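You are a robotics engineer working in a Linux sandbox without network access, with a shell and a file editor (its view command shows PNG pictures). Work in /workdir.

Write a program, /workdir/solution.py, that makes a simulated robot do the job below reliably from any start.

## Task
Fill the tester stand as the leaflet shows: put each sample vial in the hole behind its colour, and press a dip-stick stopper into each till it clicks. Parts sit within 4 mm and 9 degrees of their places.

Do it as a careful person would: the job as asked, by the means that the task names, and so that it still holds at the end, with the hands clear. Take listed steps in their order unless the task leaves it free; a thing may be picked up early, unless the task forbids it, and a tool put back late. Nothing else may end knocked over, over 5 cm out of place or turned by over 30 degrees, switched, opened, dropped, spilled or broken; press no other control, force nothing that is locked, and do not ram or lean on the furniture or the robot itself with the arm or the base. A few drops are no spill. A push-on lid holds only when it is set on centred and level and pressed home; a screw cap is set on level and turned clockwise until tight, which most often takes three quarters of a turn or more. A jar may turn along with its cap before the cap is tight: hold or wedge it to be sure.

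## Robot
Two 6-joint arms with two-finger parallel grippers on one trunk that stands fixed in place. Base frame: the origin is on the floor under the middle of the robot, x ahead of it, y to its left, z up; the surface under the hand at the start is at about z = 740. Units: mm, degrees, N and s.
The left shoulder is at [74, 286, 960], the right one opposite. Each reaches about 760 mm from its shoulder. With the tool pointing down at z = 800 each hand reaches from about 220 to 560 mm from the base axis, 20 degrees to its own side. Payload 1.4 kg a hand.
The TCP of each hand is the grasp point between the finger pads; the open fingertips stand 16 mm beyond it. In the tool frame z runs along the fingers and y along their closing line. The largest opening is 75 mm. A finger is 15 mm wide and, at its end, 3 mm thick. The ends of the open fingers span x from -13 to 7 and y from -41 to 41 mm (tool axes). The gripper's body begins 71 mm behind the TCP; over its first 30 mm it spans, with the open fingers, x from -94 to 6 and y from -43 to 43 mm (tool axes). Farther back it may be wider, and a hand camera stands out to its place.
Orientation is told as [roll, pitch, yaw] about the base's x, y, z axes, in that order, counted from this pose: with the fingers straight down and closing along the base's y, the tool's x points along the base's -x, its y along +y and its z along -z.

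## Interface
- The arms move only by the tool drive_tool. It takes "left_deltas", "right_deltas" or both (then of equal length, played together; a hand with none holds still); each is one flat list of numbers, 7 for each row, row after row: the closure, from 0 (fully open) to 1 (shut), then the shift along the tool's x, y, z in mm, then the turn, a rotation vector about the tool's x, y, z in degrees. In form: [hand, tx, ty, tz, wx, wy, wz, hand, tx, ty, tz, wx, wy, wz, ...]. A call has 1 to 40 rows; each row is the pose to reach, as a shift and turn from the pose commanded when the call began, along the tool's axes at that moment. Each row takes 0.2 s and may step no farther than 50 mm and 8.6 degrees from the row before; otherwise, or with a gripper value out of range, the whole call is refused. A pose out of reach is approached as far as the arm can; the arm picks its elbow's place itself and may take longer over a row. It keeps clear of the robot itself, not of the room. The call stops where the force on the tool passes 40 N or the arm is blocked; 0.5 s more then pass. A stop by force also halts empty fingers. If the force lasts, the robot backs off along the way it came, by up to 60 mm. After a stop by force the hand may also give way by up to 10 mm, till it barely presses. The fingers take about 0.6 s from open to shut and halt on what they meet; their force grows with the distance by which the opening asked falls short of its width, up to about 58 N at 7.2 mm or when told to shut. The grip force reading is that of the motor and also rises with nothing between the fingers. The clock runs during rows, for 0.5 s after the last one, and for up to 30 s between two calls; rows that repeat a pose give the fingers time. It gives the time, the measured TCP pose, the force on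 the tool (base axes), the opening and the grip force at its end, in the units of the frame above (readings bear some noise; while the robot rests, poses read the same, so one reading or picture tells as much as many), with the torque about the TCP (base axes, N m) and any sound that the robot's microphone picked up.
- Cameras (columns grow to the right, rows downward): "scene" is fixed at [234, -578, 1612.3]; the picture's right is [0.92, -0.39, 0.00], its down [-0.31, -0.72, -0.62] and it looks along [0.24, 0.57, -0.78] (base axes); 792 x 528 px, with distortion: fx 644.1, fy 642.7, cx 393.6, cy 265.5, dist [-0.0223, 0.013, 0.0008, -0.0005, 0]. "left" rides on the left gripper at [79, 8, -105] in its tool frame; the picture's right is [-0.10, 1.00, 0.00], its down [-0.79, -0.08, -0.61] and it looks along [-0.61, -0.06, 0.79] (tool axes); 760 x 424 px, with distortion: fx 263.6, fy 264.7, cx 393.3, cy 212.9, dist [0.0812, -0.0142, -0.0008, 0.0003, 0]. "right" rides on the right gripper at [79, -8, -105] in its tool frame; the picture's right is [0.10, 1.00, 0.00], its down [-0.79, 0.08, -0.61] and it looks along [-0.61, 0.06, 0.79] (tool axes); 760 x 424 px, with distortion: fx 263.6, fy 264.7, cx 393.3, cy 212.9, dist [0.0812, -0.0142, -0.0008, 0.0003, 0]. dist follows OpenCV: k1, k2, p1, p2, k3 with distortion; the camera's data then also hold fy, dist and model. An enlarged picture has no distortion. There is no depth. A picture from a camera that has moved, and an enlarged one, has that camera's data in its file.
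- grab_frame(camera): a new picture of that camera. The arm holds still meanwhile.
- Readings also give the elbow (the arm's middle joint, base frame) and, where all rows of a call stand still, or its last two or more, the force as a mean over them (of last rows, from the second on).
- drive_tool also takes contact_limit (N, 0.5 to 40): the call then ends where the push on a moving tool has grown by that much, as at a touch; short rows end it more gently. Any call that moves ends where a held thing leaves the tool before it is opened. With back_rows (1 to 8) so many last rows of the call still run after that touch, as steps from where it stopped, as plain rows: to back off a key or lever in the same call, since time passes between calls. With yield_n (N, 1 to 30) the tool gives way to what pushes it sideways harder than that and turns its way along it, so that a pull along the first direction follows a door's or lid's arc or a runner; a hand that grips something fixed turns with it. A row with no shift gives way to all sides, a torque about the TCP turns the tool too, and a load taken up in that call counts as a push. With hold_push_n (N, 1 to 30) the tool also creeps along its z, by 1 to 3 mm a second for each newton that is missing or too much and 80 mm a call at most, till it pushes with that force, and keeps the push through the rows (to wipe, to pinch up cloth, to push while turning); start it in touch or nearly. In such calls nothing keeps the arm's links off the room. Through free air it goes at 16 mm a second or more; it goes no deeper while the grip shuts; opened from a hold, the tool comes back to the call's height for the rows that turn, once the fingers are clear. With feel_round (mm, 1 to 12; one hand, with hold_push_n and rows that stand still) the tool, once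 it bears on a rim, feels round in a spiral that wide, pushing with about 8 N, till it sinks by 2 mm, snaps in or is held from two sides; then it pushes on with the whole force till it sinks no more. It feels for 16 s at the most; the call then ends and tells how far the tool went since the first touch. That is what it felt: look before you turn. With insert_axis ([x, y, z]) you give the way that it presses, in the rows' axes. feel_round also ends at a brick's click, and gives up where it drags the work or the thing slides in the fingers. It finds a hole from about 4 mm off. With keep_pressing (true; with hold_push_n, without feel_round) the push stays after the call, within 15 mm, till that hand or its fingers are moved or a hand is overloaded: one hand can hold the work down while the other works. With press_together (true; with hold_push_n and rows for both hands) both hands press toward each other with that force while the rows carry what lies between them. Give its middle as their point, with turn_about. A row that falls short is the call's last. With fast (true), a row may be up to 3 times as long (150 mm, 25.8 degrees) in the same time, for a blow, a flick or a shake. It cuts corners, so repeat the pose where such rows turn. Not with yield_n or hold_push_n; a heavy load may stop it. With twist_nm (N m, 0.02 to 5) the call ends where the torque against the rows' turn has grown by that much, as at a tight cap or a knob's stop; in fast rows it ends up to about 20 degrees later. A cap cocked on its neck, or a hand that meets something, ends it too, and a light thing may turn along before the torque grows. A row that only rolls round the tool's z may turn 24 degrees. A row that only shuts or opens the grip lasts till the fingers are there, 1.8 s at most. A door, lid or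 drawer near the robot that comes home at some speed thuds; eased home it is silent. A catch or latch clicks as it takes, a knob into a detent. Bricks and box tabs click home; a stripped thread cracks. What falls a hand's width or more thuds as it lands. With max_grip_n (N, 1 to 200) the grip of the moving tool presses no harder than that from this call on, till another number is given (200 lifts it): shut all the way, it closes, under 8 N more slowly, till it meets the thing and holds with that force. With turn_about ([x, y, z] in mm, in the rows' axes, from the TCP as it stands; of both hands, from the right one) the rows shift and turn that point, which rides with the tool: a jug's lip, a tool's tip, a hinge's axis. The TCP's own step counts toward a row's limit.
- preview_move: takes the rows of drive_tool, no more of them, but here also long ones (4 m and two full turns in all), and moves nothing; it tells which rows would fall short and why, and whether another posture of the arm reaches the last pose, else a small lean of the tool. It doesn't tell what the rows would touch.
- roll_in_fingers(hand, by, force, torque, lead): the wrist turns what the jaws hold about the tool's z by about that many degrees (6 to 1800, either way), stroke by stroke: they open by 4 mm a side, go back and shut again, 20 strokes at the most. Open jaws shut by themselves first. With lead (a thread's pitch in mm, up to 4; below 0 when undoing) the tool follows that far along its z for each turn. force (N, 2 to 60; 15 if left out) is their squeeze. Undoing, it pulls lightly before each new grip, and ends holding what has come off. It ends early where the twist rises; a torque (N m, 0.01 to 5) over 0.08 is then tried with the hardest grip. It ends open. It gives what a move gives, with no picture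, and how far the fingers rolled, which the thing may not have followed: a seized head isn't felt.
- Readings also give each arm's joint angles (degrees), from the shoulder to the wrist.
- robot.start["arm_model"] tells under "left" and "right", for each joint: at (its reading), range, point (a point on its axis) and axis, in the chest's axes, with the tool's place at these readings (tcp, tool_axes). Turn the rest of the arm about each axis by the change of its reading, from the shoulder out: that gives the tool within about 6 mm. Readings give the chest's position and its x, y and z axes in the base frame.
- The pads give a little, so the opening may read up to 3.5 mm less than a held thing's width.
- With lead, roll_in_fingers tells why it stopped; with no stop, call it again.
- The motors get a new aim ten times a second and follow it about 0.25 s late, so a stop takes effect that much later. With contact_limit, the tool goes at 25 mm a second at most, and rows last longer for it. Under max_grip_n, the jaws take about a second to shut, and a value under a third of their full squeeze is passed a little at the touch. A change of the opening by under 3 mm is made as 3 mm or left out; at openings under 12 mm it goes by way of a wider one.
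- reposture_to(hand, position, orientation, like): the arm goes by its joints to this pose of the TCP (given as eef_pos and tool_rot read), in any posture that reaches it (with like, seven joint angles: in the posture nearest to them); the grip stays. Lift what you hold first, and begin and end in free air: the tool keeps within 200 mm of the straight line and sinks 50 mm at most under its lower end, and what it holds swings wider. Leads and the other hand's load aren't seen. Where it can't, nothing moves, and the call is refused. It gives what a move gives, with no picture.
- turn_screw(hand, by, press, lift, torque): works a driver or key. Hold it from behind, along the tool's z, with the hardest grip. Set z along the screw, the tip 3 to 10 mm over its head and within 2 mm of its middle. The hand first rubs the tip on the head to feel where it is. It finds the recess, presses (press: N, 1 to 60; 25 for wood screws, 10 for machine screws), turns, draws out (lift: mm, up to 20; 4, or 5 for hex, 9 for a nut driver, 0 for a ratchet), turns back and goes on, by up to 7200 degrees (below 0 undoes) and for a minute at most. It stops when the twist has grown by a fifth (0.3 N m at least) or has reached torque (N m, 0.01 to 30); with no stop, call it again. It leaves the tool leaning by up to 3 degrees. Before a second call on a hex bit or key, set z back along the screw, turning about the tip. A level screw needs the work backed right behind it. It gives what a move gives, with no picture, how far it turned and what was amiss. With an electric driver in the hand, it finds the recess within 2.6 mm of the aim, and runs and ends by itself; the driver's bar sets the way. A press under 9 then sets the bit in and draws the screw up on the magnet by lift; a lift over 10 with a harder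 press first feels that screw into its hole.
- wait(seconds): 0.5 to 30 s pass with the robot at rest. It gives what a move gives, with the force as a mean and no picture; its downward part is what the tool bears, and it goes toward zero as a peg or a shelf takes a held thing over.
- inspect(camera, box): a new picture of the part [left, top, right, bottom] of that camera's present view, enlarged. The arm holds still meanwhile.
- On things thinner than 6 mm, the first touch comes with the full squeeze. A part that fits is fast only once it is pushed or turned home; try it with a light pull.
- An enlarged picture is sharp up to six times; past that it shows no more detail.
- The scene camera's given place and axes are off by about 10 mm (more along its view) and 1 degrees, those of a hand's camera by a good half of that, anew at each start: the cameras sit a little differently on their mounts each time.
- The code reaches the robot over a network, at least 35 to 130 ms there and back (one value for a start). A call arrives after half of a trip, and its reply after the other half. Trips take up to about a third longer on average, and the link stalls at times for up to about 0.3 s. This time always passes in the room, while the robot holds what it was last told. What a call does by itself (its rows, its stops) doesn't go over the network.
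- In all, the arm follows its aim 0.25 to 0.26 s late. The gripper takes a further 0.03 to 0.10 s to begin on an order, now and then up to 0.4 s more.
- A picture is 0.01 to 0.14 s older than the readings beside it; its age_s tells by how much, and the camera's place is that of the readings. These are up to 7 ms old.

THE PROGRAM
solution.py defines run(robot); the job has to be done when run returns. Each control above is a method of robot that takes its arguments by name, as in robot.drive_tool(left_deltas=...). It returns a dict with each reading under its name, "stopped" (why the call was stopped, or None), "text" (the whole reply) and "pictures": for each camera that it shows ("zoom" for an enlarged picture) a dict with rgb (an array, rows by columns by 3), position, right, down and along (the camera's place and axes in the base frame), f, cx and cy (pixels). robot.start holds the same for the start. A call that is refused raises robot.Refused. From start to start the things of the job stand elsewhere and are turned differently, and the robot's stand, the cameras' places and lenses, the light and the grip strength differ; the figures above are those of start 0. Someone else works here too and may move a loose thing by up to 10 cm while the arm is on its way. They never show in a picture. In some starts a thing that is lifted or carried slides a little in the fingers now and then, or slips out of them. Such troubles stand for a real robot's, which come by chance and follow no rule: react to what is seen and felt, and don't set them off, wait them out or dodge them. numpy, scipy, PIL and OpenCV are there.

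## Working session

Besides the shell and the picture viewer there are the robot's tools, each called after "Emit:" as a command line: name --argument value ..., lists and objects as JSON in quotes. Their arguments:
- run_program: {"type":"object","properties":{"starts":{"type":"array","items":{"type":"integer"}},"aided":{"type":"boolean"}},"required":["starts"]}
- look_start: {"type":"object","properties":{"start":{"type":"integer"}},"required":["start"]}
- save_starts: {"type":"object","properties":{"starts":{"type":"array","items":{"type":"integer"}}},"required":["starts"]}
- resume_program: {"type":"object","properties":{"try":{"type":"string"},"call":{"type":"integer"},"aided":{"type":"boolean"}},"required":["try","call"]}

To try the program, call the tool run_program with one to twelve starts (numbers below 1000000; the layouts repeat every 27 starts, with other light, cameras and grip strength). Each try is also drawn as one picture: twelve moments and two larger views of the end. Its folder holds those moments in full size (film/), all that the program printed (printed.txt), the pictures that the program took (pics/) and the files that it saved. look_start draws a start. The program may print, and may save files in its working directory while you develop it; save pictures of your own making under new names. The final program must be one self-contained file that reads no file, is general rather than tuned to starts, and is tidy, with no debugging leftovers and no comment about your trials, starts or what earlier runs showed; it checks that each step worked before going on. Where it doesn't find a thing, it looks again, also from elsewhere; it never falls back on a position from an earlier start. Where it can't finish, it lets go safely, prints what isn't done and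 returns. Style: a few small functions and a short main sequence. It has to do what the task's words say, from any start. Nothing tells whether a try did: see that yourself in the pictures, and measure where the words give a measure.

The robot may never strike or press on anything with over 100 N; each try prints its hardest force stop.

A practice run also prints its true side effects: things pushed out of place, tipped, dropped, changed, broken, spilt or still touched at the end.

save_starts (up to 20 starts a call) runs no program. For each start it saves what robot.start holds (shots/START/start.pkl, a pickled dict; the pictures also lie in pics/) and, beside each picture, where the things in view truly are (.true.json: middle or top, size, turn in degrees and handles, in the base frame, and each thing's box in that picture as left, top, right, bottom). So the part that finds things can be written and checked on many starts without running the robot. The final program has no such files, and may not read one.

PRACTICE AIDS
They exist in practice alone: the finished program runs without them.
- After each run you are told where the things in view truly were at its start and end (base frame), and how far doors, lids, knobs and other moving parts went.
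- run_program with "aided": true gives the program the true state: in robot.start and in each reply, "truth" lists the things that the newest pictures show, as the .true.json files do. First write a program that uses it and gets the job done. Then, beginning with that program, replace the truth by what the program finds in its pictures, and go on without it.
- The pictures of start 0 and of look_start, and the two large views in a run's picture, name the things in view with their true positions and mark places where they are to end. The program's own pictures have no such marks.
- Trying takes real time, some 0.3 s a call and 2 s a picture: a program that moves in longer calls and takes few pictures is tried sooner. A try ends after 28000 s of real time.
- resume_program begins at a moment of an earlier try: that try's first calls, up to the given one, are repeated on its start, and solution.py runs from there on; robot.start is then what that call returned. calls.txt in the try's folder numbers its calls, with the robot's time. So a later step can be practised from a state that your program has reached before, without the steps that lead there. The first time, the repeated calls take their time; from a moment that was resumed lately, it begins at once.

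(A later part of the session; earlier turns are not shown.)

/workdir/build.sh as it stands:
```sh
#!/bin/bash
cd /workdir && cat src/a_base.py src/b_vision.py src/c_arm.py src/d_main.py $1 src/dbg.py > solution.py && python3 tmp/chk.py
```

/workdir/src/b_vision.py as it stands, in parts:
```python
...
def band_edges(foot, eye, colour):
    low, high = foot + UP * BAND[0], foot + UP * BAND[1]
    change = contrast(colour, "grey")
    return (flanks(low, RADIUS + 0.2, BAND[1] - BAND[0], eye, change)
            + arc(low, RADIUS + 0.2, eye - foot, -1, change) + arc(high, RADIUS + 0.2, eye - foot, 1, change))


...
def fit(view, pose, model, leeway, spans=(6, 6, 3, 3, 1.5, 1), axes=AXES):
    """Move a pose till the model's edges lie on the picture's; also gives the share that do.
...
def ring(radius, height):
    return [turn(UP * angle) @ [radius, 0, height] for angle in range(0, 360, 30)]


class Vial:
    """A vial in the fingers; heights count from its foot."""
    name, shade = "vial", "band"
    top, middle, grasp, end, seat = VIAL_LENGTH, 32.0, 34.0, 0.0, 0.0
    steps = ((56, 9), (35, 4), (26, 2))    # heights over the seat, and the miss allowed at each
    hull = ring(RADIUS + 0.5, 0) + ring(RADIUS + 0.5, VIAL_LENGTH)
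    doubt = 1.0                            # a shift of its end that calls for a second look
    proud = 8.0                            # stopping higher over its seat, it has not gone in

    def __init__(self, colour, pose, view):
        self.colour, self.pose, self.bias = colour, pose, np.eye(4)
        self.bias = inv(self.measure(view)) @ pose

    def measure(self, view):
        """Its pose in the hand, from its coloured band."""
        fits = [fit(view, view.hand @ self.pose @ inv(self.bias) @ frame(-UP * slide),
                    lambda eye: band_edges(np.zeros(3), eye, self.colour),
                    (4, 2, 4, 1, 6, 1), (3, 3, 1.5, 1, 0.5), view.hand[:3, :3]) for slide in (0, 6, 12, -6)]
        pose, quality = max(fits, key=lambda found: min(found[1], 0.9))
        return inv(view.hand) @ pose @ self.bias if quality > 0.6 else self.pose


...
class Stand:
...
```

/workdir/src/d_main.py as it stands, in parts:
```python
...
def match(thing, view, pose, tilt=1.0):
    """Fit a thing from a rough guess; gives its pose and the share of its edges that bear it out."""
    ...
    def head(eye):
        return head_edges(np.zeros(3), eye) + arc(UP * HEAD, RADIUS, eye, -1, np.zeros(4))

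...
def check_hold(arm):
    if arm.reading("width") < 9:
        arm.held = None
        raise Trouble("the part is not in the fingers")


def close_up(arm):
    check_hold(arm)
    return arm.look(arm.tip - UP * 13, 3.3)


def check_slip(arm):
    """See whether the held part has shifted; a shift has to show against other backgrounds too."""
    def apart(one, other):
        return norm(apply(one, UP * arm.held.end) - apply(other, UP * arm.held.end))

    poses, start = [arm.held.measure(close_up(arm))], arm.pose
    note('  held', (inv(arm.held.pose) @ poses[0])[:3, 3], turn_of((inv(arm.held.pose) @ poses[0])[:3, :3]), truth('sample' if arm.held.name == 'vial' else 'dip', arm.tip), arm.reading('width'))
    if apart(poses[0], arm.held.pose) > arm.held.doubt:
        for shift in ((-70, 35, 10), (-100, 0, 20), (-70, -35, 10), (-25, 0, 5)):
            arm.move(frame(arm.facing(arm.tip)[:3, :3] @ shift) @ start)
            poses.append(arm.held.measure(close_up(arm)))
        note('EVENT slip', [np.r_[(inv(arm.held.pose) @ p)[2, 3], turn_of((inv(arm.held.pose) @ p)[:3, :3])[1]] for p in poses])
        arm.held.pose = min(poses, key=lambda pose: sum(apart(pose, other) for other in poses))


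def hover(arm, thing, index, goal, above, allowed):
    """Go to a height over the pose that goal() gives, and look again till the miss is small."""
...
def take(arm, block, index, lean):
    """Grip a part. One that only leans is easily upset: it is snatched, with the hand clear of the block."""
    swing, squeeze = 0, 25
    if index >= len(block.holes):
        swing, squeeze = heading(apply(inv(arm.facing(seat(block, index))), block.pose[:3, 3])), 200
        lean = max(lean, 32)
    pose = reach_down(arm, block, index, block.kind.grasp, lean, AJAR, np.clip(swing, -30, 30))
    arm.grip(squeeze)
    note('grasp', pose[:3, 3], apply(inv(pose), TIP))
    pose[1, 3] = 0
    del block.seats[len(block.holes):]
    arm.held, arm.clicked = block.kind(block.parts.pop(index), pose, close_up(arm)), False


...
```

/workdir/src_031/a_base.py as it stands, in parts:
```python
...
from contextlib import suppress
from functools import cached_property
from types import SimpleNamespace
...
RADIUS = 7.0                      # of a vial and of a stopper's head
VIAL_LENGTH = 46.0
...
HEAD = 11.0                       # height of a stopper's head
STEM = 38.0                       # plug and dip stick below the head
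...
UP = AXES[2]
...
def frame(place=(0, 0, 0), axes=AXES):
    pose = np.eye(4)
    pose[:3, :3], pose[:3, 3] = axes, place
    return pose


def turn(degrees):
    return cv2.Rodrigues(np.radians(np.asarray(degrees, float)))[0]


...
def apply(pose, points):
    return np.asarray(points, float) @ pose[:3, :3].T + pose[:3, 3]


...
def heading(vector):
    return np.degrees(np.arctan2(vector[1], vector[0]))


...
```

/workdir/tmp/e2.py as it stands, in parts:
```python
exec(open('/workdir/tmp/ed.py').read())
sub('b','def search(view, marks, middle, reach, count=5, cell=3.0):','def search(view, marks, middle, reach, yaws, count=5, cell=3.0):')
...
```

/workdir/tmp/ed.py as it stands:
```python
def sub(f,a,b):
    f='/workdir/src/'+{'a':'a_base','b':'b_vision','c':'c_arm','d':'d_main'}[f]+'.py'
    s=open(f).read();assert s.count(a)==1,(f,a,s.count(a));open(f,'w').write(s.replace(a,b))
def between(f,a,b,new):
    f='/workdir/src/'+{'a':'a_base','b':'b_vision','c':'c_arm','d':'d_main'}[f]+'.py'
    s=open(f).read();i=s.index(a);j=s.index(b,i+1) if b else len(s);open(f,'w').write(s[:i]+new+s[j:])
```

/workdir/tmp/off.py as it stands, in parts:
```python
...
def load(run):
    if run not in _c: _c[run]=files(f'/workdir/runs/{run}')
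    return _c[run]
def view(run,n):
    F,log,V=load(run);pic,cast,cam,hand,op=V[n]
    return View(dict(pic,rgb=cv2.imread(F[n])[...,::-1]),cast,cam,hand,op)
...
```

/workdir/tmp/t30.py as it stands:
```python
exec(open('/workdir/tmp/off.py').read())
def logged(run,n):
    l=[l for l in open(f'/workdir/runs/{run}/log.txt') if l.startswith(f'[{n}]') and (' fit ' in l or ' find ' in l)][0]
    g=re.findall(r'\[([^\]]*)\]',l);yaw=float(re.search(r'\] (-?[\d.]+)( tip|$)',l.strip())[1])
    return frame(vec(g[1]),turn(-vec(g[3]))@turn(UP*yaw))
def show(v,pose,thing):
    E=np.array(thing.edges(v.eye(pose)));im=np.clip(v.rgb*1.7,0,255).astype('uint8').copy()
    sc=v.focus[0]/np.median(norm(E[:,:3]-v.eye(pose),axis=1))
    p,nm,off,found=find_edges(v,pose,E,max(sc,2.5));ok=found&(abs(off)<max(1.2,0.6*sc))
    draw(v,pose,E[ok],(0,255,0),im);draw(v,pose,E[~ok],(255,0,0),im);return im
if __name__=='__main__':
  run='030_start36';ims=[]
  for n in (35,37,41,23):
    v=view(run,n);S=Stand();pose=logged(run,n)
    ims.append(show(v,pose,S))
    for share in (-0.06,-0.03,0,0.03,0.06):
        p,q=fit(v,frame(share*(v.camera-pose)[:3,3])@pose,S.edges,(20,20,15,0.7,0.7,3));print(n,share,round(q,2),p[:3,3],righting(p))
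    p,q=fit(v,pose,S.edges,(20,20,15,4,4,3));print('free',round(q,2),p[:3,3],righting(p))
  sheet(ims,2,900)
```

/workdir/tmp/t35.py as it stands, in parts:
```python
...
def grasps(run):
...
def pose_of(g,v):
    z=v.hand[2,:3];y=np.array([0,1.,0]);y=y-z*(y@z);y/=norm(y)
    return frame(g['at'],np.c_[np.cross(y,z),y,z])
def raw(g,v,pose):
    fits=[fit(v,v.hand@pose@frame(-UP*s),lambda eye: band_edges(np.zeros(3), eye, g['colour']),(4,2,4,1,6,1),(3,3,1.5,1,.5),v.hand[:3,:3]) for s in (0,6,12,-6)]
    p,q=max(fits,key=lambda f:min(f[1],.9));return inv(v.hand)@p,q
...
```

View /workdir/tmp/a.png

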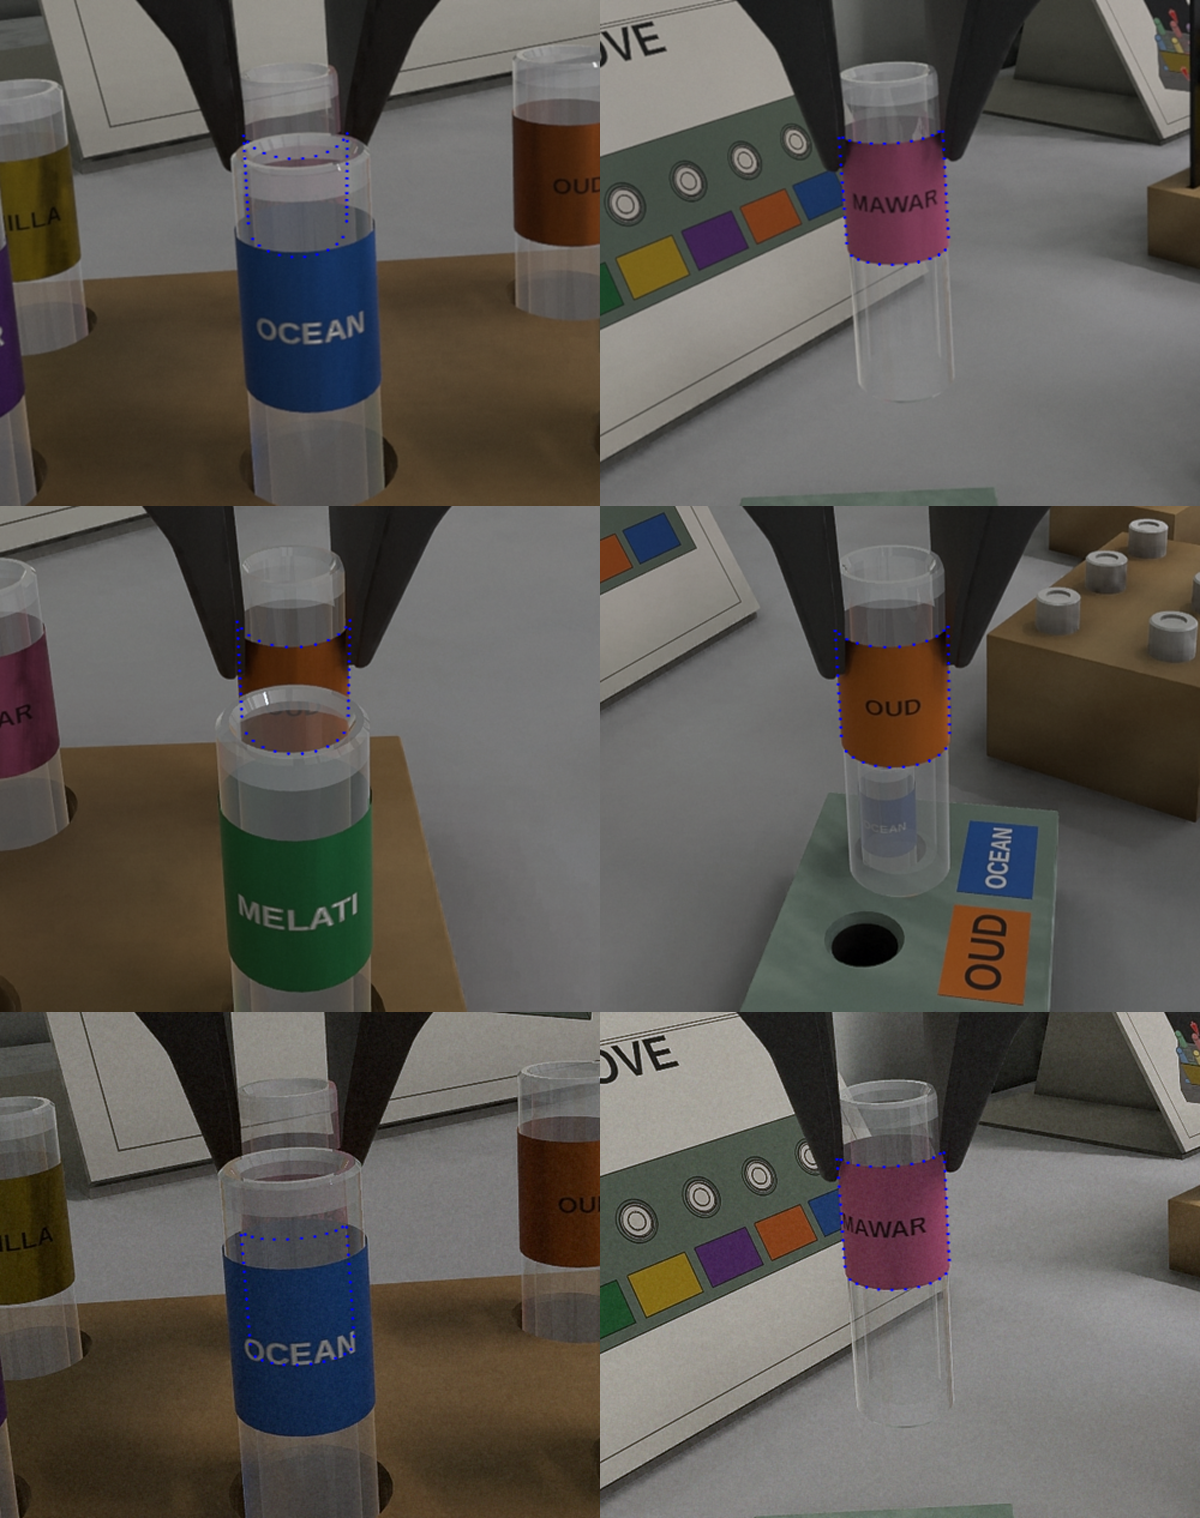

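```bash
cd /workdir && cat tmp/err.py
```

```text
"""true minus believed place of the held part at the last hover before its first insertion (radial, side, up)"""
import pickle,numpy as np,sys,glob,re
exec(open('/workdir/src/a_base.py').read())
np.set_printoptions(precision=1,suppress=True,linewidth=200)
ALL={'v':[],'s':[]}
for run in sys.argv[1:]:
  for d in sorted(glob.glob(f'/workdir/runs/{run}_*')):
    log,_=pickle.load(open(d+'/log.pkl','rb'));R={n:r for n,k,kw,r in log}
    out=[];last=None
    for l in open(d+'/log.txt'):
        m=re.match(r'\[(\d+)\]\s+(.*)',l)
        if not m: continue
        n,t=int(m[1]),m[2]
        if t.startswith('TAKE'): _,side,shade,idx,hole=t.split()[:5];hole=int(hole)
        if t.startswith('miss'): last=(n,int(t.split()[1]),np.array(t.split('[')[1].split(']')[0].split(),float))
        if t.startswith('in ['):
            n,above,miss=last;T=R[n-1].get('truth');
            if not T: continue
            p=np.array(R[n-1][side+'_eef_pos'])
            part=min([t for t in T if ('dip' if shade=='white' else shade+' sample') in t['name']],key=lambda t:norm(t['centre']-p))
            st=[t for t in T if 'marble' in t['name']][0]
            seat=np.array(st['centre'])+turn(UP*st['yaw'])@[34*(hole-2.5),10,0]
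            seat[2]=780.5 if shade=='white' else 771
            F=turn(UP*heading(seat-[74,286 if side=='left' else -286,0]))
            e=(part['centre']-seat)@F-(miss+[-0.7,0,above])
            ALL['s' if shade=='white' else 'v'].append(e);out.append('%s%4.1f %4.1f'%(side[0],e[0],e[2]))
    print(d.split('start')[-1].rjust(4),'|'.join(out))
for k,v in ALL.items(): print(k,np.mean(v,0),np.std(v,0))
```

```bash
cd /workdir && cat > tmp/t36.py <<'EOF'
"""true vs. measured place of the vial's foot over its seat: as believed, and from the plain band fit"""
exec(open('/workdir/tmp/t35.py').read().split("if __name__=='__main__':\n    cv2")[0])
def ins(run):
    log=load(run)[1];R={n:r for n,k,kw,r in log};out=[];first=False
    for l in open(f'/workdir/runs/{run}/log.txt'):
        m=re.match(r'\[(\d+)\]\s+(.*)',l)
        if not m: continue
        n,t=int(m[1]),m[2]
        if t.startswith('TAKE'): _,side,shade,idx,hole=t.split()[:5];hole=int(hole)
        if t.startswith('grasp'): first=n+1 if shade!='white' else 0
        if t.startswith('miss'): last=(n,int(t.split()[1]),vec(t.split('[')[1].split(']')[0]))
        if t.startswith('in [') and first:
            n,above,miss=last;T=R[n-1].get('truth')
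            part=[t for t in T if shade+' sample' in t['name']][0];st=[t for t in T if 'marble' in t['name']][0]
            s=np.array(st['centre'])+turn(UP*st['yaw'])@[34*(hole-2.5),10,0];s[2]=771
            F=turn(UP*heading(s-[74,286 if side=='left' else -286,0]))
            out.append((first,n,hole,side,(part['centre']-s)@F,miss+[-0.5,0,above],part['tilt']));first=0
    return out
def job(run):
    G={g['n']:g for g in grasps(run)};out=[]
    for n0,n,hole,side,true,believed,tilt in ins(run):
        g=G[n0];pose=pose_of(g,view(run,n0));p,q=raw(g,view(run,[h for h in g['held'] if h<n][-1]),pose)
        v=view(run,n);S=logged(run,n);s=apply(S,Stand.seats[hole]);F=turn(UP*heading(s-[74,286 if side=='left' else -286,0]))
        p2,q2=raw(g,v,p)
        out.append([*(true-believed),*np.concatenate([true-(apply(v.hand@k,UP*23)-s-UP*23)@F for k in (pose,p,p2)]),tilt])
    return out
if __name__=='__main__':
    cv2.setNumThreads(1)
    runs=[d.split('/')[-1] for d in sorted(glob.glob('/workdir/runs/02[89]_*')+glob.glob('/workdir/runs/03[013]_*'))]
    R=np.array(sum(Pool().map(job,runs),[]));R=R[R[:,-1]<4];np.set_printoptions(precision=2);print(len(R))
    print(np.percentile(R,[0,2,16,50,84,98,100],axis=0));print(R.std(0));print(((R[:,3:6]+R[:,6:9])/2).std(0))
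EOF
python3 tmp/t36.py
```

```text
262
[[-4.39 -1.38 -0.9  -3.56 -1.46 -0.88 -2.28 -1.34 -4.44 -3.27 -1.29 -2.51  0.  ]
 [-2.   -1.22 -0.08 -1.82 -1.24  0.02 -1.65 -1.09 -1.16 -2.6  -0.98 -1.33  0.  ]
 [-0.79 -0.8   0.8  -0.68 -0.76  0.88 -0.84 -0.66 -0.2  -1.63 -0.57  0.11  0.  ]
 [ 0.13 -0.13  1.9   0.26 -0.1   1.93 -0.23 -0.08  0.36 -0.78  0.02  0.75  1.  ]
 [ 1.11  0.44  2.92  1.24  0.43  2.94  0.46  0.44  0.95  0.09  0.5   1.45  1.  ]
 [ 2.25  0.83  3.9   2.41  0.86  3.93  1.7   0.84  1.57  1.93  0.94  2.16  2.  ]
 [ 3.28  1.12  5.1   3.38  1.18  5.17  4.79  1.03  1.79  2.88  1.13  2.61  3.  ]]
[1.01 0.55 1.02 1.01 0.55 1.   0.77 0.52 0.68 0.96 0.51 0.77 0.59]
[0.75 0.53 0.71]
```

```bash
cd /workdir && cat > tmp/e3.py <<'EOF'
exec(open('/workdir/tmp/ed.py').read())
between('b','class Vial:','    def measure(self, view):\n        """Its pose in the hand, from the near rim','''@dataclass
class Part:
    """A part in the fingers, with its pose in the hand."""
    colour: str
    pose: np.ndarray


class Vial(Part):
    """Heights count from its foot."""
    name, shade = "vial", "band"
    top, middle, grasp, end, seat = VIAL_LENGTH, 32.0, 34.0, 0.0, 0.0
    steps = ((56, 9), (35, 4), (26, 2))    # heights over the seat, and the miss allowed at each
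    hull = ring(RADIUS + 0.5, 0) + ring(RADIUS + 0.5, VIAL_LENGTH)
    doubt = 3.0                            # a shift of its end that calls for more looks
    trust = 0.7                            # the share of a smaller one that is believed
    proud = 7.0                            # stopping higher over its seat, it has not gone in

    def measure(self, view):
        """Its pose in the hand, from its coloured band."""
        fits = [fit(view, view.hand @ self.pose @ frame(-UP * slide),
                    lambda eye: band_edges(np.zeros(3), eye, self.colour),
                    (4, 2, 4, 1, 6, 1), (3, 3, 1.5, 1, 0.5), view.hand[:3, :3]) for slide in (0, 6, 12, -6)]
        pose, quality = max(fits, key=lambda found: min(found[1], 0.9))
        return inv(view.hand) @ pose if quality > 0.6 else self.pose


class Stopper(Part):
    """Heights count from the underside of its head."""
    name, shade = "stopper", "white"
    top, middle, grasp, end, seat = HEAD, 6.0, 1.5, -STEM, VIAL_LENGTH
    steps = ((59, 9), (46, 2), (28, 4), (13, 1.5))
    hull = ring(RADIUS + 0.5, -3) + ring(RADIUS + 0.5, HEAD) + ring(1, -STEM)
    doubt, trust, proud = 2.5, 0.0, 4.2

''')
sub('a','from functools import cached_property','from dataclasses import dataclass\nfrom functools import cached_property')
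sub('d','''        arm.held.pose = min(poses, key=lambda pose: sum(apart(pose, other) for other in poses))
''','''        arm.held.pose = min(poses, key=lambda pose: sum(apart(pose, other) for other in poses))
    else:
        arm.held.pose = between(arm.held.pose, poses[0], arm.held.trust)
''')
sub('d','''    arm.held, arm.clicked = block.kind(block.parts.pop(index), pose, close_up(arm)), False
''','''    arm.held, arm.clicked = block.kind(block.parts.pop(index), pose), False
    check_hold(arm)
''')
EOF
python3 tmp/e3.py && ./build.sh && python3 tmp/err.py 031 033 | tail -2; grep -B14 "stopper did not go in" runs/03[13]_*/log.txt | grep -E "miss (46|28|13)| in \[|TROUBLE" | sed 's/runs.//; s/.log.txt//; s/  */ /g' | cut -c1-110
```

```text
v [-6.   6.7  2. ] [33.5 36.1  1.1]
s [-0.3 -0.   0.2] [0.9 0.6 0.9]
031_start36-[256] miss 46 [-0.4 -0.2 1.2] [ 0.4 0.7 -3.7]
031_start36-[258] miss 28 [-0.6 0.5 3.9] [ 0.2 0.5 -4.2]
031_start36-[260] miss 13 [-1.2 0.7 0.4] [ 0.3 0.3 -3.9]
031_start36-[261] in [1.9 0.6 4.4] [-1.3 0.3 1. ] slack 15.78801780371117
031_start36:[261] TROUBLE the stopper did not go in
031_start48-[252] miss 46 [-2.4 1.9 -3.2] [-0.3 -0.9 -1.5]
031_start48-[254] miss 46 [-2.5 1.6 -3.6] [ 0. -1.4 -0.1]
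031_start48-[256] miss 46 [ 1.1 -0.3 3.3] [-0.4 -1.1 -0.8]
031_start48-[258] miss 28 [-0.6 -1.7 2. ] [-0.5 -1.1 -1.4]
031_start48-[260] miss 13 [-0.9 -1.7 3.8] [-0.4 -0.8 -2.5]
031_start48-[262] miss 13 [-0.1 -1.6 0.6] [-0.3 -0.1 -2.6]
031_start48-[264] miss 13 [-0.1 -1.4 0.5] [-0.3 0.4 -2.4]
031_start48-[265] in [ 4.4 -1.5 6.8] [ 0.8 -0.6 3. ] slack 29.70726733754975
031_start48:[265] TROUBLE the stopper did not go in
031_start50-[251] miss 46 [0.9 0.1 2.7] [-1. -0.3 -3.2]
031_start50-[253] miss 28 [-0.3 0.4 3.9] [-0.8 -0.1 -3.8]
031_start50-[255] miss 13 [0.3 0.6 3.1] [-0.7 -0. -4.2]
031_start50-[256] in [ 1.4 -0.3 4.7] [-0.8 -1. 3.2] slack 57.251371140709466
031_start50:[256] TROUBLE the stopper did not go in
```

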